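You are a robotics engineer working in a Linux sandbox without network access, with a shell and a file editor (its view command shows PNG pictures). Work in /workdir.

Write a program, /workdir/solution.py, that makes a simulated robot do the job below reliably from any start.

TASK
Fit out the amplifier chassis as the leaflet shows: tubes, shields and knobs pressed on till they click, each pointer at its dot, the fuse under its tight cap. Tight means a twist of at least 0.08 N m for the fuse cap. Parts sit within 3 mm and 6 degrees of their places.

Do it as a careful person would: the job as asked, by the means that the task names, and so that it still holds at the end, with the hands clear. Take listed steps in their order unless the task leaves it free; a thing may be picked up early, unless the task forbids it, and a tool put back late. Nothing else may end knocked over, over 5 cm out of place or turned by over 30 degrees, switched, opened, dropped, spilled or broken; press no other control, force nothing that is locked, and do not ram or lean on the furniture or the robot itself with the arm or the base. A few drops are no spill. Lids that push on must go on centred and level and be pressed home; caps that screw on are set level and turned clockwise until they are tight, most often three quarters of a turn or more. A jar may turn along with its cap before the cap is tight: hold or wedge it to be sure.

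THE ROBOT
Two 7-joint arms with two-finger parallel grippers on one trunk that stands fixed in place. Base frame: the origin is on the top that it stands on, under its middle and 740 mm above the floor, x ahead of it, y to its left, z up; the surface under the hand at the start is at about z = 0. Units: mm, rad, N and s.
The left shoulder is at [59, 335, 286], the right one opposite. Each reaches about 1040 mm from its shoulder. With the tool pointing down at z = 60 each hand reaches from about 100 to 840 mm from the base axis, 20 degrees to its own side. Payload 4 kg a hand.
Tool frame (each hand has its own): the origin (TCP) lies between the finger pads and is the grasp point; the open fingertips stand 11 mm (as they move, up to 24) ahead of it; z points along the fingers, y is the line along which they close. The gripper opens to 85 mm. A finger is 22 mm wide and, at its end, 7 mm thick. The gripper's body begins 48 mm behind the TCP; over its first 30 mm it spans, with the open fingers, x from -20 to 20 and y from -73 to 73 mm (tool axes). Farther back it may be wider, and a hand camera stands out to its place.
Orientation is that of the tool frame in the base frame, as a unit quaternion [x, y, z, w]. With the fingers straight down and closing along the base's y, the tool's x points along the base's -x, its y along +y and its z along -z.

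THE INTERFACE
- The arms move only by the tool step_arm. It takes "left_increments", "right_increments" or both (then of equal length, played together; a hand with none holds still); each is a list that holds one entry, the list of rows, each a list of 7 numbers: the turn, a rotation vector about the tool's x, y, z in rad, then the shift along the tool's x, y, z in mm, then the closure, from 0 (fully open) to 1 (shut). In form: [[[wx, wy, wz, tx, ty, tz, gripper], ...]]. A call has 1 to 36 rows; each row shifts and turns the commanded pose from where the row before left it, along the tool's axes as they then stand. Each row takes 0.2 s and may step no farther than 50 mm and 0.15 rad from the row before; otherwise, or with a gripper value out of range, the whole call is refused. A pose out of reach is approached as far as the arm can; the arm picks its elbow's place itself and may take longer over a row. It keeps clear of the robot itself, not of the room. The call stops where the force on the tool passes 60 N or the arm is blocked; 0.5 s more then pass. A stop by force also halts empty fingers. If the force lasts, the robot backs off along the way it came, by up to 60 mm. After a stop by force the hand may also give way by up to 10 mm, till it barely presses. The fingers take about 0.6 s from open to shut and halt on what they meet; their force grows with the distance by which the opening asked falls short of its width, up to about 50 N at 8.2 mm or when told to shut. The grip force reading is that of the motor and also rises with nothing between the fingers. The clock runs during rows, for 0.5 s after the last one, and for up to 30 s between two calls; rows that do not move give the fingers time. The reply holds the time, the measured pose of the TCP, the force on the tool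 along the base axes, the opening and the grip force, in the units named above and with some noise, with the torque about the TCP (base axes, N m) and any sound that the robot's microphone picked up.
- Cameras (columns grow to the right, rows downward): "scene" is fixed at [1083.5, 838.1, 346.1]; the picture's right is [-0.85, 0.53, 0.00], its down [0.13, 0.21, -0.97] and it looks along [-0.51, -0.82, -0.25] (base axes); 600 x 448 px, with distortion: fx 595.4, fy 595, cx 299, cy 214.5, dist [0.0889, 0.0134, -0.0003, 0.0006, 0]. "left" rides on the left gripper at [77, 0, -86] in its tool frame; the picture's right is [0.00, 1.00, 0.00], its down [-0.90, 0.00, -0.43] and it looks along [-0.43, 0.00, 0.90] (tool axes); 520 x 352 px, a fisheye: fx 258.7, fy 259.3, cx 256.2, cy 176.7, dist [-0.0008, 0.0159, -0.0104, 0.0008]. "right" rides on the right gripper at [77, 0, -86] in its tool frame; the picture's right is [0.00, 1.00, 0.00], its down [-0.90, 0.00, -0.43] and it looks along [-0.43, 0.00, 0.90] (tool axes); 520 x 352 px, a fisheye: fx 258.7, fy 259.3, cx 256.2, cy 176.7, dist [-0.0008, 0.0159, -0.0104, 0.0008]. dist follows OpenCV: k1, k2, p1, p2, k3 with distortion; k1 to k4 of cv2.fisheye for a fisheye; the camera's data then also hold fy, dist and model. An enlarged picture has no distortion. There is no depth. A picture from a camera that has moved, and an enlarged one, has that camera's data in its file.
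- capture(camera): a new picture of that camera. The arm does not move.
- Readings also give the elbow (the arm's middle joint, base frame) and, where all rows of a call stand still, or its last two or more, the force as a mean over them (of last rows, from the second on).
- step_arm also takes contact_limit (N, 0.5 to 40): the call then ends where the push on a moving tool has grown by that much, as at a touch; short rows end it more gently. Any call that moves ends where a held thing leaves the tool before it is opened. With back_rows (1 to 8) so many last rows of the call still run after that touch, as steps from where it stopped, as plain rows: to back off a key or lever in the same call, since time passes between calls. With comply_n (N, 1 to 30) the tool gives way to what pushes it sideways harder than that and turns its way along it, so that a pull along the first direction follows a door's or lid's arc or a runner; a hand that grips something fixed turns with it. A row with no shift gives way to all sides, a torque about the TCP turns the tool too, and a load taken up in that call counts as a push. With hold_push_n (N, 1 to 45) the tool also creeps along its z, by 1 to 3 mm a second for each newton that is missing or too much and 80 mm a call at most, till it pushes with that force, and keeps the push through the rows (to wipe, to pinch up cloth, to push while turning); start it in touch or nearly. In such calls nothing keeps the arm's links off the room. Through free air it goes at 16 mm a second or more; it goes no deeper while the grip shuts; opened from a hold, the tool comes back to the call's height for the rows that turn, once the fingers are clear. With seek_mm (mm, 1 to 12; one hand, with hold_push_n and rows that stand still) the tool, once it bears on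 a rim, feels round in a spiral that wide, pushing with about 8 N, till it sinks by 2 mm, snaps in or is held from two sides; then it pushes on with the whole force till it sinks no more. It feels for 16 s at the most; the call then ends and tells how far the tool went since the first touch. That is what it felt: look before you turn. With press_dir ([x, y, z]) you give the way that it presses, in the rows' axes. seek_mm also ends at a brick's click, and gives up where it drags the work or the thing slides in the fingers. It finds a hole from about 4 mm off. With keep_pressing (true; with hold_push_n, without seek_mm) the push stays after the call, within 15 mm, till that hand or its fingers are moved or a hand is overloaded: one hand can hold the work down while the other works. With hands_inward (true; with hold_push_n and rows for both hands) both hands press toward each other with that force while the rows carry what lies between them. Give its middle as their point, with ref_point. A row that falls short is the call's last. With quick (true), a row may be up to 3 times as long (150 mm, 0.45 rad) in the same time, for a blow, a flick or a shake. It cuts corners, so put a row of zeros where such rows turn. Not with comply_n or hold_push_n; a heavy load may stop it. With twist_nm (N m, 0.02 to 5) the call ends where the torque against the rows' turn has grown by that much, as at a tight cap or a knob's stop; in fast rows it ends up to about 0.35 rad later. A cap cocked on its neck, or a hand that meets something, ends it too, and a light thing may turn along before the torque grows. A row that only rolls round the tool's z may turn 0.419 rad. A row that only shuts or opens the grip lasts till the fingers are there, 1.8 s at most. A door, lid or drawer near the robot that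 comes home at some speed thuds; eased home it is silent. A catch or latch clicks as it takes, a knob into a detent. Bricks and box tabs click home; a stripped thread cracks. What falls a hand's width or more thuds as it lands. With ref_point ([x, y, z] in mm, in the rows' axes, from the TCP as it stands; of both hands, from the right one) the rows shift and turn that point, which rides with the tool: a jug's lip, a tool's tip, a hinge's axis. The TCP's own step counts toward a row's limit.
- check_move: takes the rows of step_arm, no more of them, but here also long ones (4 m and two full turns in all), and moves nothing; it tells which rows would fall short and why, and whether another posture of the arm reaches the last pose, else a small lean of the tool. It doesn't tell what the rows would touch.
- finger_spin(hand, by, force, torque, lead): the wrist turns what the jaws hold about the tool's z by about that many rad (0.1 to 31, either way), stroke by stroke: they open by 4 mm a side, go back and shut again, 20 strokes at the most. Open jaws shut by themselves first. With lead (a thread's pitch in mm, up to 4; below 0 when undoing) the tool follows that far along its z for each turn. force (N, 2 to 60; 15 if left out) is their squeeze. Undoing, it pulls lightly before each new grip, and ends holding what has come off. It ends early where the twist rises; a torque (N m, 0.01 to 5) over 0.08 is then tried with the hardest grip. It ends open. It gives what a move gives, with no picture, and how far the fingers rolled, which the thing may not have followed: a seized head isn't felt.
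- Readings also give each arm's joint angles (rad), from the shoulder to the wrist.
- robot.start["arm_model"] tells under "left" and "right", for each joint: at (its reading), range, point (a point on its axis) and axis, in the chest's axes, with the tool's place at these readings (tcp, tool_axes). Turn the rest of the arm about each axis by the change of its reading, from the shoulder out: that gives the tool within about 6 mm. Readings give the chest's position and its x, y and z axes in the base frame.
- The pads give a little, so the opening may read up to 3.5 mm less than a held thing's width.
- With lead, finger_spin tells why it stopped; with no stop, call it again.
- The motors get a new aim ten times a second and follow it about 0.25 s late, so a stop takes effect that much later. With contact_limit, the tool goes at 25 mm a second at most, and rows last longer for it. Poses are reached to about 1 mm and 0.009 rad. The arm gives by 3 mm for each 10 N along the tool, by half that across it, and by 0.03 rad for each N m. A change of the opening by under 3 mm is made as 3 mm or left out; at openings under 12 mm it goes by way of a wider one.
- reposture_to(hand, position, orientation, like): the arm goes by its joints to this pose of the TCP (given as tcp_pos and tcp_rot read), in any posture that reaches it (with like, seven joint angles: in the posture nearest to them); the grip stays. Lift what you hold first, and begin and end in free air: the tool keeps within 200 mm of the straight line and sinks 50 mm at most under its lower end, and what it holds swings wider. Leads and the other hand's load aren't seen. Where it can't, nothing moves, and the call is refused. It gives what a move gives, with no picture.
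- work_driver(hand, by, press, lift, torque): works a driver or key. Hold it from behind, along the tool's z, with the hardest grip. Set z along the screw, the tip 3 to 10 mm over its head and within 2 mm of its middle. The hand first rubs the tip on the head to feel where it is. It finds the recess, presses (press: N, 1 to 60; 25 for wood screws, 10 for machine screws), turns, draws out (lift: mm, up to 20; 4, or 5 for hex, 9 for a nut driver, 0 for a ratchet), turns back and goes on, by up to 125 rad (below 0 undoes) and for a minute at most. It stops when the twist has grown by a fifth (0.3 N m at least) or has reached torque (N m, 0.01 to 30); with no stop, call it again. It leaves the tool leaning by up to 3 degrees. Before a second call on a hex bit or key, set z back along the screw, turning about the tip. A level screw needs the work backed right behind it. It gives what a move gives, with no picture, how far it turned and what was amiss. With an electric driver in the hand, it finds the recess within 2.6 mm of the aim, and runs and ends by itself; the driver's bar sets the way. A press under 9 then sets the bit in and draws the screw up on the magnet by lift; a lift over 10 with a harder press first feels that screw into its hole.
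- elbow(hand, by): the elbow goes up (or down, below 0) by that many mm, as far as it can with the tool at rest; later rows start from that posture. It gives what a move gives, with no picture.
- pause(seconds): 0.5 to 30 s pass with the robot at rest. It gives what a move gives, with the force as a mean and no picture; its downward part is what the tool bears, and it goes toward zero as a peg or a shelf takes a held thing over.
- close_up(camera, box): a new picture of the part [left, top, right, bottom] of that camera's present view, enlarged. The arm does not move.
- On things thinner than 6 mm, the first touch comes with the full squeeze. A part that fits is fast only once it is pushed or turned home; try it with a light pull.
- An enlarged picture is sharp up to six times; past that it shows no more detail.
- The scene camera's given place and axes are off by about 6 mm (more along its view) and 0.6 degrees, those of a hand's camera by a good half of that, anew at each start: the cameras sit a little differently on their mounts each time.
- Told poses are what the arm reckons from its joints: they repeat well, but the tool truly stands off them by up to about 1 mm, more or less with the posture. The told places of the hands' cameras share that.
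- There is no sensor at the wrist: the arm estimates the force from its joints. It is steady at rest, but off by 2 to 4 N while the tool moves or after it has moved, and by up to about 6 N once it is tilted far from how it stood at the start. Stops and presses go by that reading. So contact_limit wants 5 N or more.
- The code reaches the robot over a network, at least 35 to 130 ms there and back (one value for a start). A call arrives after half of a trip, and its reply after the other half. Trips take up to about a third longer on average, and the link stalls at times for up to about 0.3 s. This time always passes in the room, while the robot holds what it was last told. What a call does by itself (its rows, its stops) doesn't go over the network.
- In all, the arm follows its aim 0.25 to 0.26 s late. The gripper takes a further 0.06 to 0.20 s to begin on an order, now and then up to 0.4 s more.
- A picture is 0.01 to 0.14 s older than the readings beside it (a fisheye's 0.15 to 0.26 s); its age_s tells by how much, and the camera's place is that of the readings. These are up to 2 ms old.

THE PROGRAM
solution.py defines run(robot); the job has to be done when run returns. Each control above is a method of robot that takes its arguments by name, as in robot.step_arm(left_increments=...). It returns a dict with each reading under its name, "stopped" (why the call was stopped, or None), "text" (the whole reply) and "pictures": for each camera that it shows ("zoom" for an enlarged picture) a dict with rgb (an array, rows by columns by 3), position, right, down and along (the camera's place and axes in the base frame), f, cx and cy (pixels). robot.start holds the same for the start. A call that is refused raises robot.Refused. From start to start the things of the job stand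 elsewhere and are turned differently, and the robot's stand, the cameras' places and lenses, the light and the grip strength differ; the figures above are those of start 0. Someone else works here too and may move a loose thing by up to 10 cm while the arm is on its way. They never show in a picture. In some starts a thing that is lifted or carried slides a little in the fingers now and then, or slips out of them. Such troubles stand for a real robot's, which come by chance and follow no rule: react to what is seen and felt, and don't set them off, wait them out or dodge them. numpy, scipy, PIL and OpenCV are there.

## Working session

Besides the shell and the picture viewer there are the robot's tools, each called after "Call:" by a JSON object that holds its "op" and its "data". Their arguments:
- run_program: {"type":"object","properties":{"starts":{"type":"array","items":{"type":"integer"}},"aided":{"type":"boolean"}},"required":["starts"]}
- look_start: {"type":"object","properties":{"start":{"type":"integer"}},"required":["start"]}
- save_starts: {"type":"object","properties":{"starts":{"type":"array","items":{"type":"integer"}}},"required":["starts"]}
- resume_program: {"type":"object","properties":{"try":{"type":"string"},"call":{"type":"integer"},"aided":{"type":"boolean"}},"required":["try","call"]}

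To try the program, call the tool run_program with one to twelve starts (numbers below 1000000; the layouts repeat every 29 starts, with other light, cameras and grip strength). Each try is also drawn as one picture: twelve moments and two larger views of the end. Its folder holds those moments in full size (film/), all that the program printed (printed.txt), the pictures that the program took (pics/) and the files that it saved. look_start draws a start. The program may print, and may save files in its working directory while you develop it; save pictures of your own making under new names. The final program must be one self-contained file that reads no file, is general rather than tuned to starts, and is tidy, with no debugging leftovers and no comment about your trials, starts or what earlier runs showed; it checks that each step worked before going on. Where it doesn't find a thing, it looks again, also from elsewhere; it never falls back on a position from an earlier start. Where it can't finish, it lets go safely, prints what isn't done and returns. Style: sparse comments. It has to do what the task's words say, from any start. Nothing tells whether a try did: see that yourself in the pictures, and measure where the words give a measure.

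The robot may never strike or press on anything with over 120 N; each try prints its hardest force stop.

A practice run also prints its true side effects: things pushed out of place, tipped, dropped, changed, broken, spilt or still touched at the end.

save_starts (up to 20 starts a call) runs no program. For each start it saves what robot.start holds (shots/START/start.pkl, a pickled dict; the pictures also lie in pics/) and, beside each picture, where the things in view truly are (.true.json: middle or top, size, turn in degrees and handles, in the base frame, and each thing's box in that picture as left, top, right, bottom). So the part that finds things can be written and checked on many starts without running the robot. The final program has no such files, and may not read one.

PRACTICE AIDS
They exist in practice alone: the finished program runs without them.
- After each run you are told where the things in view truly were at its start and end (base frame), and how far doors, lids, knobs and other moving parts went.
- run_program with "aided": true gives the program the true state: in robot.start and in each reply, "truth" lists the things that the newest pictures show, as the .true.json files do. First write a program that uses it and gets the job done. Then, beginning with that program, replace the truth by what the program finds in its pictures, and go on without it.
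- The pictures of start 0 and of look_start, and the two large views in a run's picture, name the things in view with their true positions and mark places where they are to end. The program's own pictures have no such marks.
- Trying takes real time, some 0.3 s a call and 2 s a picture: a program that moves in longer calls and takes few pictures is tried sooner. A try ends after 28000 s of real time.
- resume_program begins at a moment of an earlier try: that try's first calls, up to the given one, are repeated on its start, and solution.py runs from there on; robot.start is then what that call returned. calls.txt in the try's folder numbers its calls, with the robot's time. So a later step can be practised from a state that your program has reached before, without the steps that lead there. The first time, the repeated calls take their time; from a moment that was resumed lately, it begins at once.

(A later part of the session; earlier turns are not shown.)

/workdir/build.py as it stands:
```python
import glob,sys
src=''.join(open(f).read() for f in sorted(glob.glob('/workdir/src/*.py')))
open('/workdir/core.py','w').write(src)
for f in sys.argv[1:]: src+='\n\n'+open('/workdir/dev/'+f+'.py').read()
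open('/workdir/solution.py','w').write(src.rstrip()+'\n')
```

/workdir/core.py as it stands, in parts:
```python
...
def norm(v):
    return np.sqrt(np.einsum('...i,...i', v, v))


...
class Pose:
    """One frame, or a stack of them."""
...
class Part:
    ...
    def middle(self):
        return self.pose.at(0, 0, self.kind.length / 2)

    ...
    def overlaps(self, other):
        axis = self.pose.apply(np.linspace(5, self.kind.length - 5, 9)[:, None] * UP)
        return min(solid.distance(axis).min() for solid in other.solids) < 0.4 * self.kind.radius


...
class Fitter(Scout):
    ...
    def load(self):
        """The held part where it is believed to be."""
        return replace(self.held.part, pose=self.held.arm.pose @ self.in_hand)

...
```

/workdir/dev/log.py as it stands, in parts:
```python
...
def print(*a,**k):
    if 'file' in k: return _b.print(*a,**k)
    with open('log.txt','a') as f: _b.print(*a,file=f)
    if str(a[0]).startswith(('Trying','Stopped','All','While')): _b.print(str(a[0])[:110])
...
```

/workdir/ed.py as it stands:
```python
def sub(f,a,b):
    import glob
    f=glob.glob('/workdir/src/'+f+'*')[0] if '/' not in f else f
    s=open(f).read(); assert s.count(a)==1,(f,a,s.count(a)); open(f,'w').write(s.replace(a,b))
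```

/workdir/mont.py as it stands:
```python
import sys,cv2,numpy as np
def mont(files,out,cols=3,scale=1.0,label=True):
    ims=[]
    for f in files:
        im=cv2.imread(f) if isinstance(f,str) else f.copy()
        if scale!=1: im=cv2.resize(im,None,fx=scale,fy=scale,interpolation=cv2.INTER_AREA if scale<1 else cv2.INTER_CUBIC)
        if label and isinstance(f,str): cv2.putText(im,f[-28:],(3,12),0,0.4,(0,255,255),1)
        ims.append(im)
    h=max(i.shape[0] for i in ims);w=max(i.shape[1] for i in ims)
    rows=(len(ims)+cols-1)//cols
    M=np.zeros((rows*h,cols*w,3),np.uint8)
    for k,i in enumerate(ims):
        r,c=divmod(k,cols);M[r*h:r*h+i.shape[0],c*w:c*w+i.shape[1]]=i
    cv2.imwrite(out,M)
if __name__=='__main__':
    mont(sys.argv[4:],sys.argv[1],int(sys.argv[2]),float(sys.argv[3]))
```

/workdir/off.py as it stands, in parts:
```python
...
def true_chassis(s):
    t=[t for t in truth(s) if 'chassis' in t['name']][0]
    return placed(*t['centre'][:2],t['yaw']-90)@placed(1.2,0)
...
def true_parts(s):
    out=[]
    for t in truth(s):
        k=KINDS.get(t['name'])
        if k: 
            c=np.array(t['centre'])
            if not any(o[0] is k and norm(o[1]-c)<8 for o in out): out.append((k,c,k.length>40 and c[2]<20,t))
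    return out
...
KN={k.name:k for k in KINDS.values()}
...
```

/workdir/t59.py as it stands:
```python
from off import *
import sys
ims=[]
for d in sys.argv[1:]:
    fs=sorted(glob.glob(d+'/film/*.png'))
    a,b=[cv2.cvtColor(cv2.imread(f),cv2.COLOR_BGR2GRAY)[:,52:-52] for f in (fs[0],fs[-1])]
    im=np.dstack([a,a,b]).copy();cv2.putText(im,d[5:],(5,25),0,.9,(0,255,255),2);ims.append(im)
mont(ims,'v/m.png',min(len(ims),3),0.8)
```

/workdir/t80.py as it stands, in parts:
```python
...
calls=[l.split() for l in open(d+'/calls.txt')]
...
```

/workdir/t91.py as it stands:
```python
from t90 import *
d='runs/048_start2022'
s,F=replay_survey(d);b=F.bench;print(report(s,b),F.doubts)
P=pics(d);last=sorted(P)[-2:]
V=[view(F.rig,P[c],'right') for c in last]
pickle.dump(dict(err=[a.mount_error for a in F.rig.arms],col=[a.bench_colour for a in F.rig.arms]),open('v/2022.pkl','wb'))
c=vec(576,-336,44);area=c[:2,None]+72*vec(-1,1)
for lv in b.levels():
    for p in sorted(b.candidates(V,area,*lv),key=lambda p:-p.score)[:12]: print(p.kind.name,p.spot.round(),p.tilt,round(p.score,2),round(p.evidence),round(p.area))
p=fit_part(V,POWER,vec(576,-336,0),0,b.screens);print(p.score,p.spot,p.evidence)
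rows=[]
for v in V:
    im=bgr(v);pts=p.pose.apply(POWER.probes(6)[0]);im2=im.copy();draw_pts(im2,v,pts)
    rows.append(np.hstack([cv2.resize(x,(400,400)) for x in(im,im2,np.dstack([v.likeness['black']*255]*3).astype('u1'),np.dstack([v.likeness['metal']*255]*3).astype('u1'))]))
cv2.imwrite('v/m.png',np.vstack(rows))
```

```bash
cd /workdir; sleep 30; cat > t93.py <<'E'
from off import *
L=pickle.load(open('v/found.pkl','rb'))
def unpack(F): return [Part(KN[n],Pose(p,R),s,a) for n,p,R,s,a in F]
def onpins(p): return p.kind.hull[0][2] < p.kind.radius and not p.lying and not 5 < p.floor < 15
TT={}
for tag,d,c,F in L:
    s=int(d.split('start')[-1])%29
    T=TT.setdefault(s,true_parts(s));F=unpack(F)
    def real(p): return any(k is p.kind and norm(p.middle-m)<12 for k,m,_,_ in T)
    for p in F:
        if onpins(p):
            riv=[o for o in F if o is not p and (p.overlaps(o) or o.overlaps(p)) and not (o.kind is p.kind and onpins(o))]
            if real(p): r=max(riv,key=lambda o:(o.score-.3)*o.area,default=None)
            else: r=max([o for o in riv if real(o)],key=lambda o:(o.score-.3)*o.area,default=None)
            if real(p) or r is not None and p.score>r.score-0.15 or r is None:
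                print(tag,d[5:],'REAL ' if real(p) else 'false',p.kind.name,p.middle[:2].round(),f'{p.score:.2f} a{p.area:.0f}','|',r and f'{r.kind.name} {r.tilt} {r.score:.2f} a{r.area:.0f} E{(r.score-.3)*r.area:.0f}')
E
python3 t93.py > t93.out; grep REAL t93.out; echo; grep false t93.out | grep -v "preamp tube \[" | head -70; grep false t93.out | wc -l
```

```text
sweep 048_start2022 REAL  power tube [ 576. -336.] 0.42 a1577 | preamp tube 0 0.38 a432 E33
sweep 048_start2051 REAL  power tube [ 576. -336.] 0.47 a1576 | preamp tube 0 0.42 a428 E50
sweep 046_start1007 REAL  power tube [ 576. -334.] 0.42 a1573 | preamp tube 0 0.38 a430 E35
sweep 037_start21 REAL  power tube [ 578. -334.] 0.40 a1578 | preamp tube 0 0.38 a435 E35

sweep 048_start2004 false power tube [488. 274.] 0.41 a1722 | power tube 90 0.51 a1844 E388
sweep 048_start2009 false power tube [566.  21.] 0.39 a1633 | power tube 90 0.47 a1671 E276
sweep 048_start2009 false power tube [566. 153.] 0.38 a1539 | power tube 90 0.49 a1682 E318
sweep 048_start2011 false power tube [ 556. -244.] 0.45 a1554 | power tube 90 0.57 a1678 E449
sweep 048_start2012 false power tube [ 588. -198.] 0.50 a1493 | power tube 90 0.62 a1682 E543
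sweep 048_start2013 false power tube [ 526. -225.] 0.40 a1601 | power tube 90 0.53 a1677 E390
sweep 048_start2013 false power tube [ 526. -225.] 0.40 a1601 | power tube 90 0.53 a1677 E390
sweep 048_start2029 false power tube [512. 136.] 0.36 a1609 | power tube 90 0.45 a1672 E256
close 044_start1002 false power tube [648. 240.] 0.41 a1553 | None
close 044_start1002 false power tube [664. 336.] 0.72 a1533 | None
close 044_start1002 false power tube [656. 340.] 0.41 a1563 | None
close 044_start1002 false power tube [656. 244.] 0.36 a1522 | None
close 044_start1002 false power tube [500. 342.] 0.51 a1767 | None
sweep 045_start1003 false power tube [ 574. -185.] 0.46 a1518 | power tube 90 0.56 a1708 E444
close 045_start1003 false power tube [703. 440.] 0.50 a1549 | None
close 045_start1003 false power tube [703. 438.] 0.75 a1546 | None
close 045_start1003 false power tube [713. 447.] 0.44 a1714 | None
close 045_start1003 false power tube [707. 287.] 0.38 a1217 | None
close 045_start1004 false power tube [640. 339.] 0.37 a1202 | None
close 045_start1006 false power tube [733. 407.] 0.36 a1559 | None
close 045_start1006 false power tube [718. 362.] 0.39 a1221 | None
close 045_start1006 false power tube [772. 244.] 0.64 a1607 | None
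close 045_start1006 false power tube [623. 377.] 0.36 a1213 | None
close 046_start1008 false power tube [613. 384.] 0.34 a1212 | None
sweep 046_start1009 false power tube [564. 169.] 0.45 a1592 | power tube 90 0.53 a1620 E369
close 046_start1009 false power tube [597. 548.] 0.39 a1678 | None
close 046_start1009 false power tube [533. 695.] 0.54 a1610 | None
close 046_start1009 false power tube [607. 607.] 0.43 a1704 | None
sweep 037_start6 false power tube [564. 131.] 0.43 a1552 | power tube 90 0.58 a1677 E471
sweep 037_start6 false power tube [592. -23.] 0.33 a1661 | power tube 90 0.46 a1678 E274
sweep 034_start23 false power tube [564. 168.] 0.44 a1583 | power tube 90 0.53 a1684 E391
close 038_start297 false power tube [473. 357.] 0.54 a1752 | None
close 038_start297 false power tube [459. 349.] 0.50 a1769 | None
close 038_start297 false power tube [443. 463.] 0.49 a1770 | None
close 038_start297 false power tube [680. 418.] 0.43 a1583 | black knob 0 0.48 a688 E125
198
```

```bash
cd /workdir; cat > t94.py <<'E'
from off import *
L=pickle.load(open('v/found.pkl','rb'))
def unpack(F): return [Part(KN[n],Pose(p,R),s,a) for n,p,R,s,a in F]
def onpins(p): return p.kind.hull[0][2] < p.kind.radius and not p.lying and not 5 < p.floor < 15
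rules={'old':lambda p:(p.score-(.42 if onpins(p) else .3))*p.area,'half':lambda p:(p.score-.3)*p.area*(.5 if onpins(p) else 1)}
for tag,d,c,F in L:
    s=int(d.split('start')[-1])%29;T=true_parts(s);F=unpack(F);res={}
    for n,r in rules.items():
        ch=[]
        for p in sorted(F,key=lambda p:-r(p)):
            if not any(p.overlaps(o) or o.overlaps(p) for o in ch): ch.append(p)
        res[n]=set(ch)
    if res['old']!=res['half']:
        f=lambda S:[(p.kind.name,p.middle[:2].round().tolist(),p.tilt,round(p.score,2),any(k is p.kind and norm(p.middle-m)<12 for k,m,_,_ in T)) for p in S]
        print(tag,d,c,'old',f(res['old']-res['half']),'half',f(res['half']-res['old']))
for tag,d,c,F in L:
    if tag=='close' and '1002' in d: print(c)
print([(k.name,m) for k,m,_,_ in true_parts(1002%29)],true_chassis(1002%29).p)
E
python3 t94.py
```

```text
sweep runs/037_start21 None old [('preamp tube', [574.0, -328.0], 0, np.float64(0.38), False)] half [('power tube', [578.0, -334.0], 0, np.float64(0.4), True)]
[ 705.31  281.88 -164.54]
[ 742.52  377.09 -168.15]
[703.64 284.49   6.9 ]
[556.4  281.81  28.92]
[('fuse', array([ 751., -286.,   22.])), ('rectifier tube', array([ 640., -297.,   48.])), ('power tube', array([ 631., -354.,   54.])), ('power tube', array([ 565., -124.,   16.])), ('preamp tube', array([ 695., -365.,   41.])), ('preamp tube', array([ 704., -308.,   41.])), ('preamp tube', array([ 714., -250.,   41.])), ('tube shield', array([545., 187.,  15.])), ('tube shield', array([548., 281.,  15.])), ('tube shield', array([518., 379.,  15.])), ('fuse cap', array([698., 285.,  12.])), ('red knob', array([653., 346.,   9.])), ('black knob', array([755., 276.,   9.])), ('black knob', array([737., 373.,   9.])), ('cream knob', array([600., 273.,   9.]))] [714.2   28.08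   0.  ]
```

```bash
cd /workdir; python3 - <<'E'
from ed import sub
sub('45',"return (self.score - (0.42 if on_pins else 0.3)) * self.area","return (self.score - 0.3) * self.area * (0.5 if on_pins else 1)")
E
python3 build.py; export OMP_NUM_THREADS=1 OPENBLAS_NUM_THREADS=1; python3 t91.py | head -6; diff /tmp/solution_044.py solution.py; md5sum solution.py
```

```text
[ 0.8 -0.5] leaflets [[422.0, -478.0], [409.0, 71.0]] low 0.42 ['false preamp tube [ 480. -142.] 0.49'] [array([ 576.  , -336.49,   44.  ])]
rectifier tube [ 564. -254.   66.] 90 0.59 404 1409
power tube [ 576. -336.    0.] 0 0.42 89 1487
preamp tube [ 560. -342.    0.] 0 0.41 24 430
rectifier tube [ 548. -282. -132.] 90 0.41 151 1404
preamp tube [ 576. -332.  -75.] 90 0.4 53 549
751a752,761
> def fit_chassis(view, rough, solids):
>     """The chassis as a camera shows it that may sit well off its told place, and the share of edges that agree."""
>     fits = []
>     for x, y in grid((0, -8, 8), (0, -8, 8)):
>         fits.append(fit_edges(view, rough @ placed(x, y), CHASSIS_EDGES, solids, (9, 6, 4, 2.5, 1.2)))
>         if fits[-1][1] > 0.8:
>             break
>     return max(fits, key=lambda fit: fit[1])
> 
> 
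756c766
<         seen, share = fit_edges(view, frame, CHASSIS_EDGES, solids, (9, 6, 4, 2.5, 1.2))
---
>         seen, share = fit_chassis(view, frame, solids)
917c927
<         return (self.score - (0.42 if on_pins else 0.3)) * self.area
---
>         return (self.score - 0.3) * self.area * (0.5 if on_pins else 1)
1130c1140
<     for step, margin in ((20, 16), (12, 12), (8, 8), (4, 6), (2, 4), (1, 4), (0, 9)):
---
>     for step, margin in ((20, 16), (12, 12), (8, 8), (4, 6), (2, 4), (1, 4), (0, 14)):
1133c1143
<         score, count = 0, 30
---
>         score, count, own = 0, 30, [] if step else leaflet_solids(frame)
1135c1145
<             seen = view.shows(inner[0]) & view.shows(outer[0])
---
>             seen = view.shows(inner[0]) & view.shows(outer[0]) & in_sight(view.eye.p, 2 * outer[0] - view.eye.p, own)
1233,1237c1243,1247
<             self.leaflets += [frame] * bool(score > 0.32)
<             evidence[self.covered([leaflet_solids(f)[0] for f in ([frame] if score > 0.32 else roughs)], 10)] = -1
<         if not self.leaflets:
<             raise Trouble('the leaflet is not to be seen')
<         self.foreign = self.sheet.xy[..., 0] < min(frame.p[0] for frame in self.leaflets)
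---
>             self.leaflets += [frame] * bool(score > 0.3)
>             evidence[self.covered([leaflet_solids(f)[0] for f in ([frame] if score > 0.3 else roughs)], 10)] = -1
>         if not any(norm(frame.p - self.chassis.p) < 440 for frame in self.leaflets):
>             raise Trouble('the leaflet by the chassis is not to be seen')
>         self.foreign = self.sheet.xy[..., 0] < min(frame.p[0] for frame in self.leaflets) - 40
1241c1251
<         self.leaflets = [new if score > 0.35 else old for old, (score, new) in zip(self.leaflets, fits)]
---
>         self.leaflets = [new if score > 0.42 else old for old, (score, new) in zip(self.leaflets, fits)]
1321c1331,1332
<         fused['metal'] = np.where(pale, 2 * fused['black'] - 1, fused['metal']).clip(0) + fused['brown']
---
>         fused['metal'] = np.where(pale, 2 * fused['black'] - 1, fused['metal']).clip(0) \
>             + ndimage.maximum_filter(fused['brown'], 5)
1646c1657
<         self.bench, self.sweeps = None, 0
---
>         self.bench, self.sweeps, self.doubts = None, 0, []
1699c1710
<             frame, share = fit_edges(close, rough, CHASSIS_EDGES, self.tall_things(rough), (9, 6, 4, 2.5, 1.2))
---
>             frame, share = fit_chassis(close, rough, self.tall_things(rough))
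1740a1752,1758
>         self.doubts = [part.middle for part in bench.loose if part.score < 0.45]
>         return True
> 
>     def settle_doubts(self):
>         """Looks closely at whatever the survey could not make out well; True once that is done."""
>         while self.doubts:
>             self.examine(self.doubts.pop(), 40, 230, 2)
2061a2080
>         fitter.persist(fitter.settle_doubts, 14)
54e768298a848f625e7306a508818532  solution.py
```

Call:
{"op": "run_program", "data": {"starts": [1007,1036], "aided": false}}

```text
start 1007: the program ran to its end; ended at 1624 s after 886 calls; force stops 0; side effects: none; picture: runs/049_start1007/film.png
truly, at the start (base frame, mm): amplifier chassis middle [689.0, 6.0, 58.0], turned 92.0 degrees; cartridge fuse middle [761.0, -253.0, 22.0], turned 93.0 degrees; rectifier tube middle [565.0, -253.0, 16.0], turned -6.0 degrees; power tube middle [576.0, -336.0, 44.0], turned 38.0 degrees; power tube middle [413.0, -216.0, 16.0], turned -167.0 degrees; preamp tube middle [683.0, -402.0, 11.0], turned -108.0 degrees; preamp tube middle [721.0, -284.0, 41.0], turned 93.0 degrees; preamp tube middle [718.0, -226.0, 41.0], turned 93.0 degrees; tube shield middle [553.0, 258.0, 15.0], turned -100.0 degrees; tube shield middle [493.0, 363.0, 15.0], turned 107.0 degrees; tube shield middle [561.0, 351.0, 15.0], turned 74.0 degrees; fuse cap middle [774.0, 324.0, 12.0], turned -21.0 degrees; red pointer knob middle [627.0, 355.0, 9.0], turned -22.0 degrees; black pointer knob middle [690.0, 228.0, 9.0], turned 170.0 degrees; black pointer knob middle [768.0, 401.0, 9.0], turned 173.0 degrees; cream pointer knob middle [546.0, 160.0, 9.0], turned -108.0 degrees
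truly, at the end (base frame, mm): amplifier chassis middle [689.0, 6.0, 58.0], turned 92.0 degrees; rectifier tube middle [635.0, -56.0, 95.0], turned 140.0 degrees; power tube middle [633.0, 4.0, 101.0], turned 69.0 degrees; power tube middle [631.0, 64.0, 101.0], turned 87.0 degrees; preamp tube middle [688.0, 96.0, 86.0], turned 52.0 degrees; preamp tube middle [690.0, 36.0, 86.0], turned 62.0 degrees; preamp tube middle [692.0, -24.0, 86.0], turned 112.0 degrees; tube shield middle [690.0, 36.0, 89.0], turned 60.0 degrees; tube shield middle [688.0, 96.0, 89.0], turned -174.0 degrees; tube shield middle [692.0, -24.0, 89.0], turned 81.0 degrees; fuse cap middle [705.0, -118.0, 81.0], turned 11.0 degrees; red pointer knob middle [750.0, -82.0, 67.0], turned 92.0 degrees; black pointer knob middle [746.0, 38.0, 67.0], turned 92.0 degrees; black pointer knob middle [748.0, -22.0, 67.0], turned 92.0 degrees; cream pointer knob middle [744.0, 98.0, 67.0], turned 91.0 degrees; pickup leaflet middle [424.0, -480.0, 133.0], turned -90.0 degrees
Trying again: the arm was held up on its way.
All parts are fitted.

start 1036: the program ran to its end; ended at 1545 s after 871 calls; force stops 0; side effects: none; picture: runs/049_start1036/film.png
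truly, at the start (base frame, mm): amplifier chassis middle [689.0, 6.0, 58.0], turned 92.0 degrees; cartridge fuse middle [761.0, -253.0, 22.0], turned 93.0 degrees; rectifier tube middle [565.0, -254.0, 16.0], turned -6.0 degrees; power tube middle [576.0, -336.0, 44.0], turned 38.0 degrees; power tube middle [412.0, -216.0, 16.0], turned -167.0 degrees; preamp tube middle [683.0, -402.0, 11.0], turned -108.0 degrees; preamp tube middle [721.0, -284.0, 41.0], turned 93.0 degrees; preamp tube middle [718.0, -226.0, 41.0], turned 93.0 degrees; tube shield middle [553.0, 258.0, 15.0], turned -100.0 degrees; tube shield middle [493.0, 363.0, 15.0], turned 107.0 degrees; tube shield middle [561.0, 351.0, 15.0], turned 74.0 degrees; fuse cap middle [775.0, 324.0, 12.0], turned -21.0 degrees; red pointer knob middle [627.0, 355.0, 9.0], turned -22.0 degrees; black pointer knob middle [690.0, 228.0, 9.0], turned 170.0 degrees; black pointer knob middle [768.0, 401.0, 9.0], turned 173.0 degrees; cream pointer knob middle [546.0, 160.0, 9.0], turned -108.0 degrees
truly, at the end (base frame, mm): amplifier chassis middle [689.0, 6.0, 58.0], turned 92.0 degrees; rectifier tube middle [635.0, -56.0, 95.0], turned 141.0 degrees; power tube middle [633.0, 4.0, 101.0], turned 69.0 degrees; power tube middle [631.0, 64.0, 101.0], turned 80.0 degrees; preamp tube middle [689.0, 96.0, 86.0], turned 52.0 degrees; preamp tube middle [690.0, 36.0, 86.0], turned 122.0 degrees; preamp tube middle [692.0, -24.0, 86.0], turned 92.0 degrees; tube shield middle [690.0, 36.0, 89.0], turned 83.0 degrees; tube shield middle [689.0, 96.0, 89.0], turned 121.0 degrees; tube shield middle [692.0, -24.0, 89.0], turned 72.0 degrees; fuse cap middle [705.0, -119.0, 81.0], turned 14.0 degrees; red pointer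 knob middle [750.0, -82.0, 67.0], turned 92.0 degrees; black pointer knob middle [746.0, 38.0, 67.0], turned 92.0 degrees; black pointer knob middle [748.0, -22.0, 67.0], turned 92.0 degrees; cream pointer knob middle [744.0, 98.0, 67.0], turned 92.0 degrees; pickup leaflet middle [424.0, -480.0, 133.0], turned -90.0 degrees
All parts are fitted.
```

```bash
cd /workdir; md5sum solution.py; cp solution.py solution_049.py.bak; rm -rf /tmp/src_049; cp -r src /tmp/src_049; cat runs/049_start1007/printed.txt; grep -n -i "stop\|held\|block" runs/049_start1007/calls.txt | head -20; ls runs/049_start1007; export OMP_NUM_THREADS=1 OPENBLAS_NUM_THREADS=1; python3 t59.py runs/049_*
```

```text
54e768298a848f625e7306a508818532  solution.py
Trying again: the arm was held up on its way.
All parts are fitted.
calls.txt
film
film.png
pics
printed.txt
solution.py
```

View /workdir/runs/049_start1007/film.png

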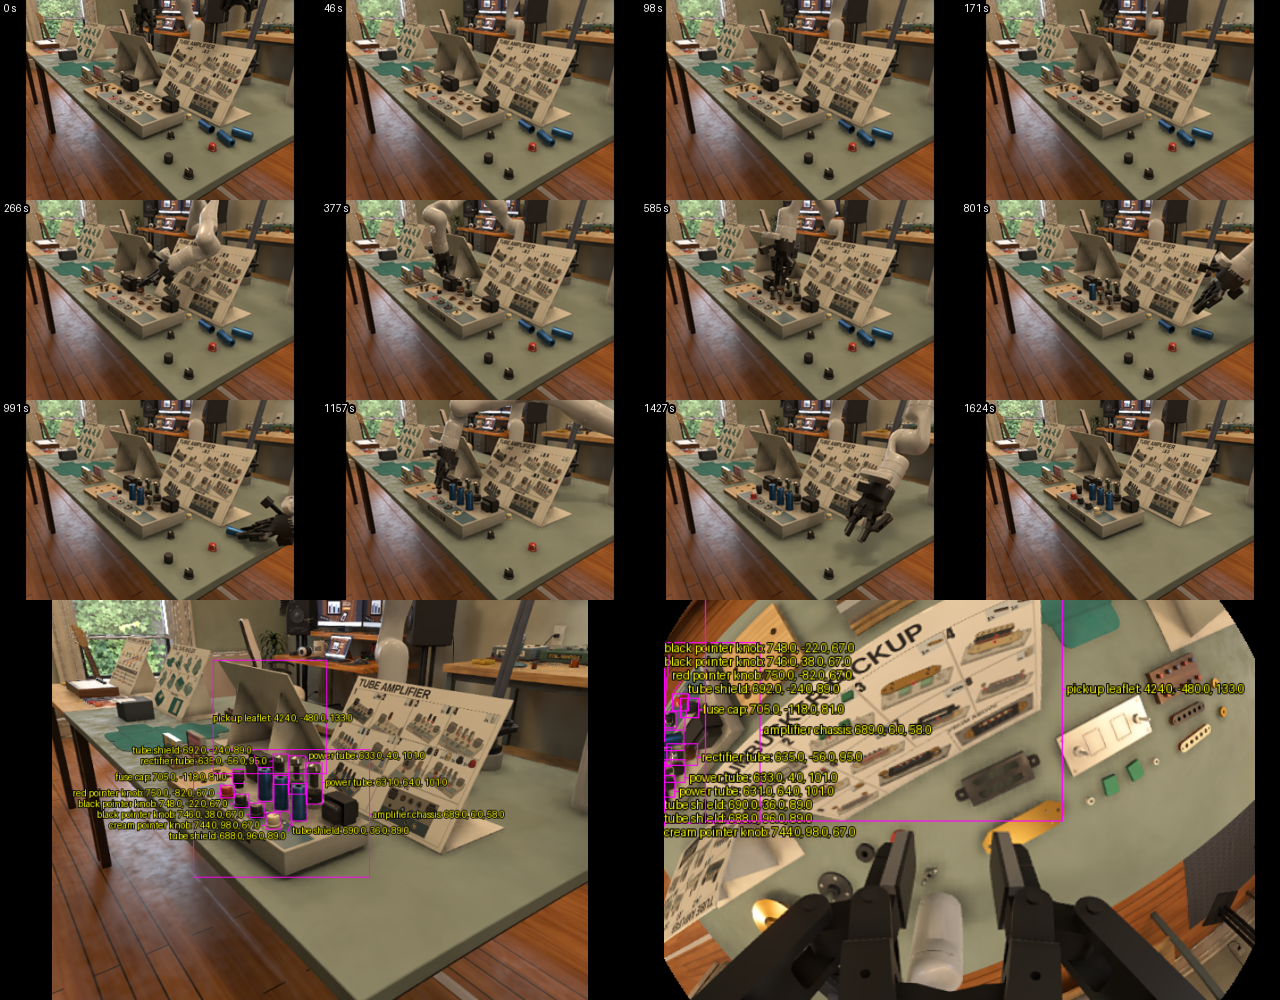

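View /workdir/v/m.png

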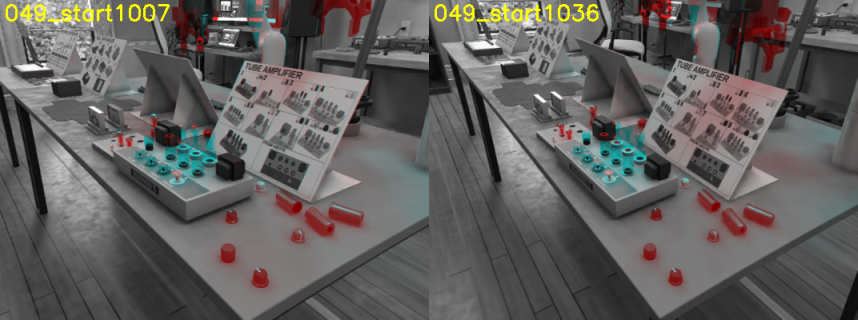

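```bash
cd /workdir; ls -la --time-style=full-iso runs/049_start1007 runs/049_start1036; python3 - <<'E'
C=[l.split() for l in open('runs/049_start1007/calls.txt')]
# long gaps / unusual sequences
for i,c in enumerate(C[:-1]):
    if c[3]=='reposture_to' and C[i+1][3] not in('reposture_to','step_arm'): print(C[i-2:i+4])
print(len(C))
E
```

```text
runs/049_start1007:
total 1708
drwxr-xr-x   4 agent agent    4096 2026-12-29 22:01:41.940999760 +0000 .
drwxr-xr-x 140 agent agent    4096 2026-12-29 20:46:47.777201588 +0000 ..
-rw-r--r--   1 agent agent   19615 1970-01-01 00:00:00.000000000 +0000 calls.txt
drwxr-xr-x   2 agent agent    4096 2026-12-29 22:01:41.820999765 +0000 film
-rw-r--r--   1 agent agent 1589359 1970-01-01 00:00:00.000000000 +0000 film.png
drwxr-xr-x   2 agent agent   12288 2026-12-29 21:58:22.845515253 +0000 pics
-rw-r--r--   1 agent agent      68 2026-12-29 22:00:21.893003355 +0000 printed.txt
-rw-r--r--   1 agent agent  102954 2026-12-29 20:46:44.827200675 +0000 solution.py

runs/049_start1036:
total 1708
drwxr-xr-x   4 agent agent    4096 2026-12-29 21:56:07.033014800 +0000 .
drwxr-xr-x 140 agent agent    4096 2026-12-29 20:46:47.777201588 +0000 ..
-rw-r--r--   1 agent agent   19232 1970-01-01 00:00:00.000000000 +0000 calls.txt
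drwxr-xr-x   2 agent agent    4096 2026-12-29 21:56:06.917014806 +0000 film
-rw-r--r--   1 agent agent 1589263 1970-01-01 00:00:00.000000000 +0000 film.png
drwxr-xr-x   2 agent agent   12288 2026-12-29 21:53:25.069336113 +0000 pics
-rw-r--r--   1 agent agent      22 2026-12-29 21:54:50.346409605 +0000 printed.txt
-rw-r--r--   1 agent agent  102954 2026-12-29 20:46:47.784400474 +0000 solution.py
886
```

```bash
cd /workdir; for d in runs/04[3-9]_*; do echo $d $(stat -c %y $d/solution.py | cut -c12-19) $(stat -c %y $d/pics | cut -c12-19) $(stat -c %y $d/film | cut -c12-19) $(wc -l < $d/calls.txt) $(ls $d/pics | wc -l); done; nproc; uptime; ps aux --sort=-%cpu | head -5; ls -la --time-style=full-iso runs/049_start1007/pics | awk '{print $7,$9}' | grep png | awk 'NR%8==0' | cut -c1-8,19-
```

```text
runs/043_start294 12:33:49 14:09:22 14:11:57 1176 310
runs/043_start305 12:33:50 14:09:01 14:11:25 1209 484
runs/044_start1000 14:40:52 16:27:54 16:32:05 1019 248
runs/044_start1001 14:40:51 16:04:28 16:08:37 768 190
runs/044_start1002 14:40:52 16:01:33 16:05:48 834 214
runs/045_start1003 16:35:16 17:55:36 17:58:51 1021 256
runs/045_start1004 16:35:20 17:39:52 17:42:01 808 214
runs/045_start1005 16:35:21 17:33:22 17:35:38 730 190
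runs/045_start1006 16:35:21 17:40:06 17:42:51 841 220
runs/046_start1007 18:36:57 19:20:32 19:21:49 707 430
runs/046_start1008 18:37:01 19:40:55 19:44:58 906 246
runs/046_start1009 18:37:00 19:43:16 19:46:09 909 218
runs/048_start2004 20:18:47 20:23:02 20:23:58 68 58
runs/048_start2006 20:17:22 20:24:35 20:24:48 100 74
runs/048_start2007 20:18:04 20:22:04 20:22:37 68 58
runs/048_start2009 20:18:54 20:24:20 20:24:33 77 62
runs/048_start2010 20:17:22 20:22:56 20:23:09 74 62
runs/048_start2011 20:17:21 20:22:55 20:23:45 90 70
runs/048_start2012 20:18:08 20:23:38 20:24:18 91 70
runs/048_start2013 20:17:22 20:22:50 20:23:39 91 70
runs/048_start2022 20:18:49 20:25:16 20:25:28 99 74
runs/048_start2027 20:18:05 20:22:05 20:22:41 68 58
runs/048_start2029 20:18:05 20:23:30 20:23:46 74 62
runs/048_start2051 20:18:48 20:23:56 20:24:28 90 70
runs/049_start1007 20:46:44 21:58:22 22:01:41 886 230
runs/049_start1036 20:46:47 21:53:25 21:56:06 871 218
2
 22:07:53 up 19:43,  0 users,  load average: 0.04, 0.02, 0.00
USER       PID %CPU %MEM    VSZ   RSS TTY      STAT START   TIME COMMAND
agent     8459  6.5  0.0   5612  2812 ?        S    22:07   0:00 bash /dev/fd/3
root      6874  0.4  0.0      0     0 ?        I    18:35   0:55 [kdamond.0]
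root         1  0.4  0.3  66152 13628 ?        S<Ll 02:24   5:04 /process_api --firecracker-init --addr 0.0.0.0:2024 --max-ws-buffer-size 32768 --block-local-connections --log-vsock-port 5002 --control-vsock-port 5001 --listen-vsock-port 2024 --tcp-readiness-only --auth-required
00:00:00 020_zoom.png
00:00:00 043_zoom.png
00:00:00 064_zoom.png
00:00:00 097_zoom.png
00:00:00 132_zoom.png
00:00:00 211_zoom.png
00:00:00 303_zoom.png
00:00:00 376_zoom.png
00:00:00 449_zoom.png
00:00:00 511_zoom.png
00:00:00 576_zoom.png
00:00:00 653_zoom.png
00:00:00 831_zoom.png
00:00:00 904_zoom.png
```

```bash
cd /workdir; python3 - <<'E'
for d in('runs/049_start1007','runs/049_start1036'):
    C=[l.split() for l in open(d+'/calls.txt')]
    s=''
    for c in C:
        k={'step_arm':'s','reposture_to':'R','capture':'C','close_up':'Z'}.get(c[3],'?')
        s+=k
    for i in range(0,len(s),100): print(i+1,C[i][1],s[i:i+100])
    print()
E
cat t80.py; ls runs/049_start1007/film
```

```text
1 0.8 ssRsRsCRsZRsCRsCZRsCZRsCZRsCRsRsCRsCZRsCZRsCZRsCZRsCRsZRsZRsZRsZRsZRsZRsRsZRsZRsZRsZRsZRsZRsRRsZRsZR
101 165.9 sZRRsZsRsZssssssssRssssssRsZRRsZsRRRsZssssRRRRRsZssssssssssRRsZRRsZsRRsZssssRRsZsssssssssRRsZRRsZsRR
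201 359.5 sZsssssssRRRssssssRsZRRsZRRssRRRsZssssRRRRRRRRsZssssssssssssRsRsZRRsZsRRRRsZssssRRsZsssssssssssssssR
301 534.2 sZRsZsRRsZssssRRsZssssssssssssRRsZRsZsRsZssssRssssssRsZRRsZRRssRRRsZssssRRRRRRRRRsZsssssssssssssRRsZ
401 720.5 RsZsRsZssssRRRRRsZssssssssssRRsZRRsZsRRsZssssRssssssRsZRsZsRsZssssRRRRRsZssssssssssssssssssRRsZRsZsR
501 922.8 sZssssssssRssRsZRsZRsZRsZRsZsRRsZssssRRRRRRRsZssssRssssssssssssssRsRsZRsZsRsZssssssssRsZssssssRsRsZR
601 1127.9 sZsRRsZssssRRRsZsssssssssssRRssRssssssssssssssssssssssssssssssssssssssssssssssssssssssssssssssssssss
701 1311.0 ssssssssssssssssssssssssssssssssssRsRsZRsZsRsZsssssRRRRRsZssssssssssssRsZRsZsRRsZssssRRsZsssssssssss
801 1464.7 ssRRsZRsZsRRsZssssssssRRsZssssRsssssssssRRsZRRsZsRRsZssssssRRRRRsZssssssssssssssssssRs

1 1.0 ssRsRsCRsZRsCRsCZRsCZRsCZRsCRsRsCRsCZRsCZRsCZRsCZRsCRsZRsZRsZRsZRsZRsZRsRsZRsZRsZRsZRsZRsZRsRRsZRsZR
101 162.9 sZRRsZsRsZssssRssssssRsZRRsZsRRRsZssssRRRRRsZsssssssssssRRsZRRsZsRRsZssssRRsZsssssssssssRRsZRRsZsRRR
201 360.2 sZssssRRssssssRsZRRsZRRssRRRsZssssRRRRRRRRRRsZssssssssssssRsRsZRRRsZsRRRRsZssssRRsZssssssssssRsZRsZs
301 551.3 RRsZssssRRsZsssssssssRsZRsZsRsZssssRssssssRRsZRRsZRRssRRRsZssssRRRRRRRRRsZssssssssssssssssRRsZRsZsRs
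401 726.9 ZssssssRRRRRsZsssssssssssssssRRsZRsZsRsZsssssRssssssRsZRsZsRsZssssssRRRRRsZssssssssssssRRsZRsZsRsZss
501 918.8 ssssssRRRRRRRsZssssssssssssssssRsRsZRsZsRsZssssRsZssssssRsRsZRsZsRRsZssssssssRRRsZssssssssRsssRRssRs
601 1106.3 ssssssssssssssssssssssssssssssssssssssssssssssssssssssssssssssssssssssssssssssssssssssssssssssssssss
701 1268.3 ssssssssssssRsRsZRsZsRsZssssRRRRRsZsssssssssssssRsZRsZsRRsZssssssssRRsZssssssssssssssssRRsZRsZsRsZss
801 1427.8 ssssssRRsZssssssssssssssssssRRsZRsZsRRsZsssssssRRRsZsssssssssssssssssRs

import sys,glob,json,cv2,numpy as np
C=int(sys.argv[4]) if len(sys.argv)>4 else 4; W=1600//C
d=sys.argv[1]; a,b=int(sys.argv[2]),int(sys.argv[3])
fs=sorted(glob.glob(d+'/pics/*.png'),key=lambda f:int(f.split('/')[-1].split('_')[0]))
calls=[l.split() for l in open(d+'/calls.txt')]
pc=[c for c in calls if c[3] in('capture','close_up')]
fs=[f for f in fs if not f.split('/')[-1].startswith('000')]
print(len(fs),len(pc))
ims=[]
for f,c in zip(fs,pc):
    if a<=int(c[0])<=b:
        im=cv2.resize(cv2.imread(f),(W,W)); j=json.load(open(f[:-4]+'.json'))
        cv2.putText(im,f"{f.split('/')[-1][:4]} c{c[0]} {c[1]}s",(3,18),0,0.6,(0,255,255),2); ims.append(im)
        print(f.split('/')[-1],c[0],c[1],np.round(j['position']),np.round(j['along'],2))
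while len(ims)%C: ims.append(np.zeros_like(ims[0]))
cv2.imwrite('v/m.png',np.vstack([np.hstack(ims[i:i+C]) for i in range(0,len(ims),C)]))
00_0s.png
01_46s.png
02_98s.png
03_171s.png
04_266s.png
05_377s.png
06_585s.png
07_801s.png
08_991s.png
09_1157s.png
10_1427s.png
11_1624s.png
```

```bash
cd /workdir; sed -n 495,545p runs/049_start1007/calls.txt | tr '\n' ';'; echo; python3 t80.py runs/049_start1007 490 555 4
```

```text
495 906.8 s close_up;496 909.7 s reposture_to;497 910.5 s step_arm;498 910.5 s close_up;499 913.3 s step_arm;500 922.0 s reposture_to;501 922.8 s step_arm;502 922.8 s close_up;503 925.3 s step_arm;504 926.2 s step_arm;505 927.2 s step_arm;506 928.1 s step_arm;507 929.1 s step_arm;508 930.0 s step_arm;509 931.2 s step_arm;510 934.2 s step_arm;511 936.4 s reposture_to;512 937.5 s step_arm;513 940.5 s step_arm;514 947.9 s reposture_to;515 948.7 s step_arm;516 948.7 s close_up;517 951.6 s reposture_to;518 952.3 s step_arm;519 952.4 s close_up;520 959.5 s reposture_to;521 960.2 s step_arm;522 960.3 s close_up;523 969.7 s reposture_to;524 970.5 s step_arm;525 970.5 s close_up;526 973.5 s reposture_to;527 974.2 s step_arm;528 974.3 s close_up;529 977.0 s step_arm;530 985.8 s reposture_to;531 986.6 s reposture_to;532 987.4 s step_arm;533 987.4 s close_up;534 989.9 s step_arm;535 990.8 s step_arm;536 992.0 s step_arm;537 994.9 s step_arm;538 997.7 s reposture_to;539 1000.2 s reposture_to;540 1002.6 s reposture_to;541 1005.3 s reposture_to;542 1009.5 s reposture_to;543 1013.7 s reposture_to;544 1015.1 s reposture_to;545 1015.8 s step_arm;
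112 112
545_zoom.png 495 906.8 [499. 361. 241.] [-0.23 -0.02 -0.97]
548_zoom.png 498 910.5 [589. 368. 221.] [-0.61 -0.04 -0.79]
552_zoom.png 502 922.8 [473. 424. 184.] [ 0.18 -0.54 -0.82]
567_zoom.png 516 948.7 [514. 353. 342.] [-0.23 -0.01 -0.97]
570_zoom.png 519 952.4 [646. 360. 310.] [-0.61 -0.03 -0.79]
573_zoom.png 522 960.3 [414. 437. 316.] [ 0.13 -0.12 -0.98]
576_zoom.png 525 970.5 [509. 348. 241.] [-0.24 -0.01 -0.97]
579_zoom.png 528 974.3 [600. 351. 220.] [-0.61 -0.03 -0.79]
584_zoom.png 533 987.4 [484. 410. 184.] [ 0.18 -0.54 -0.82]
598_zoom.png 546 1015.9 [627. 197. 221.] [ 0.43 -0.7  -0.56]
```

View /workdir/v/m.png

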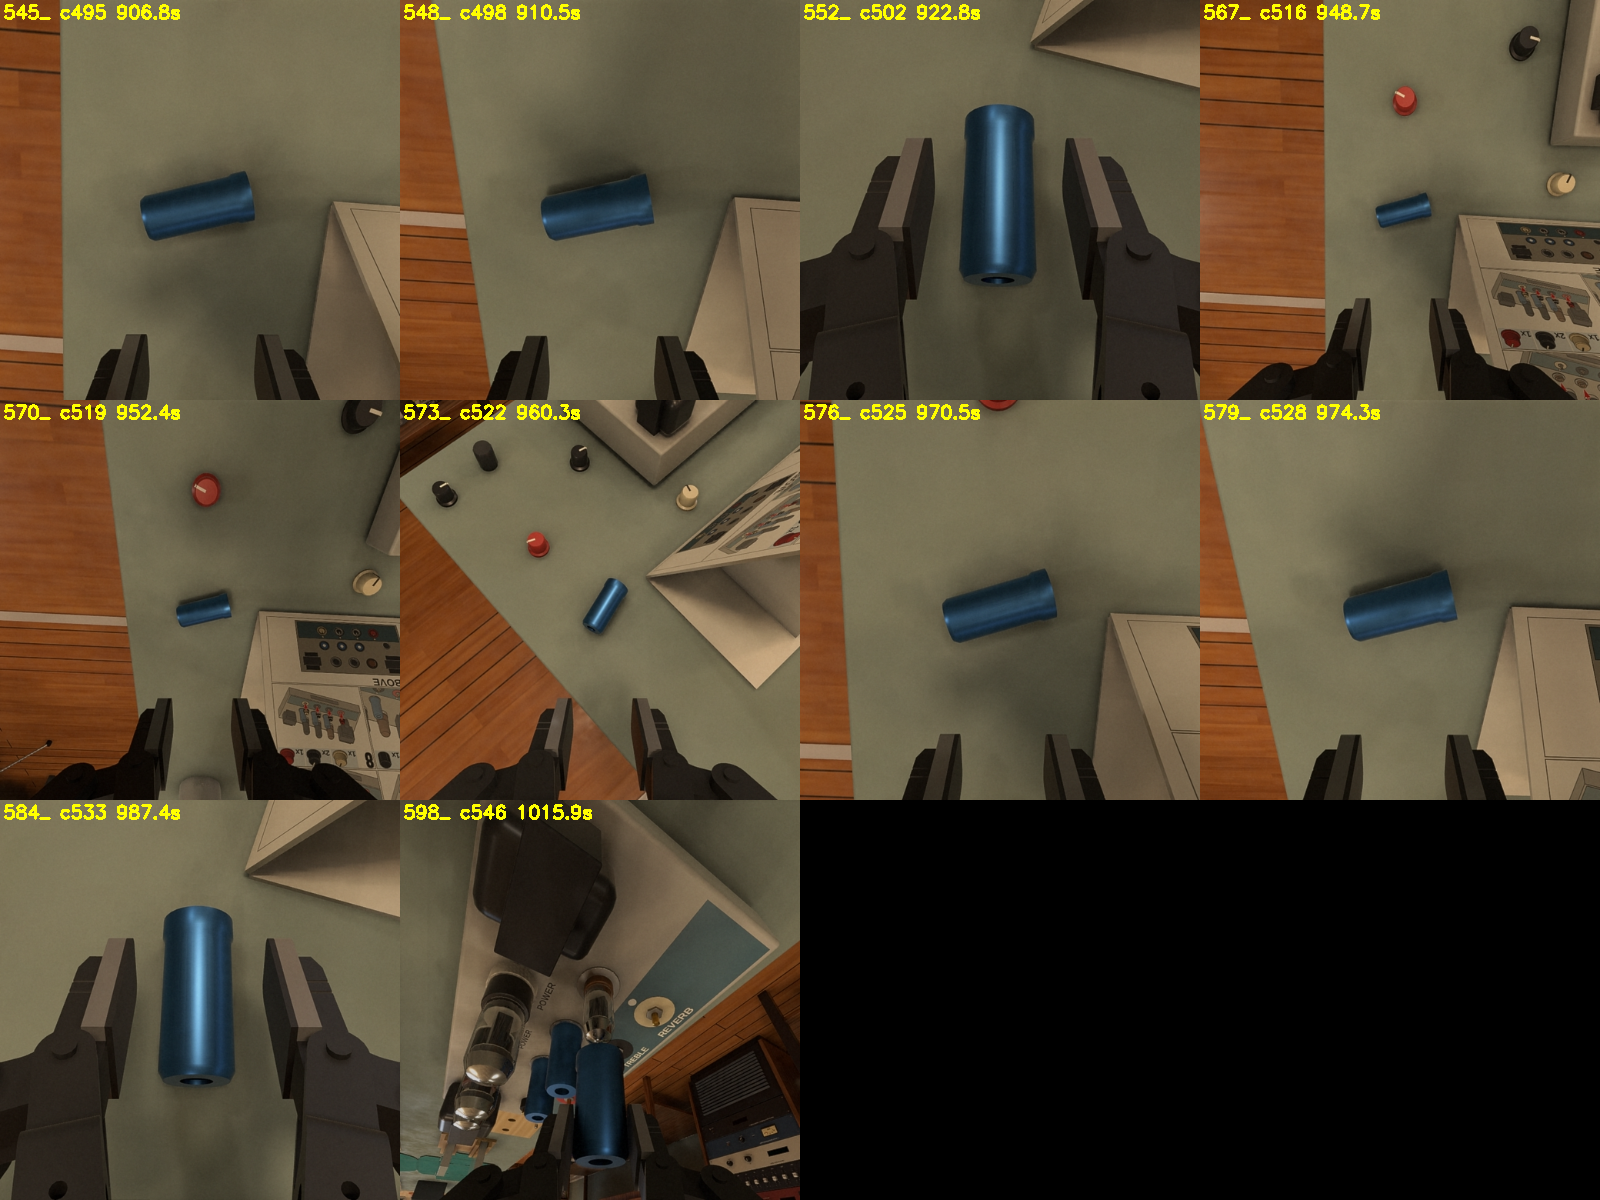

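```bash
cd /workdir; md5sum solution.py
```

```text
54e768298a848f625e7306a508818532  solution.py
```

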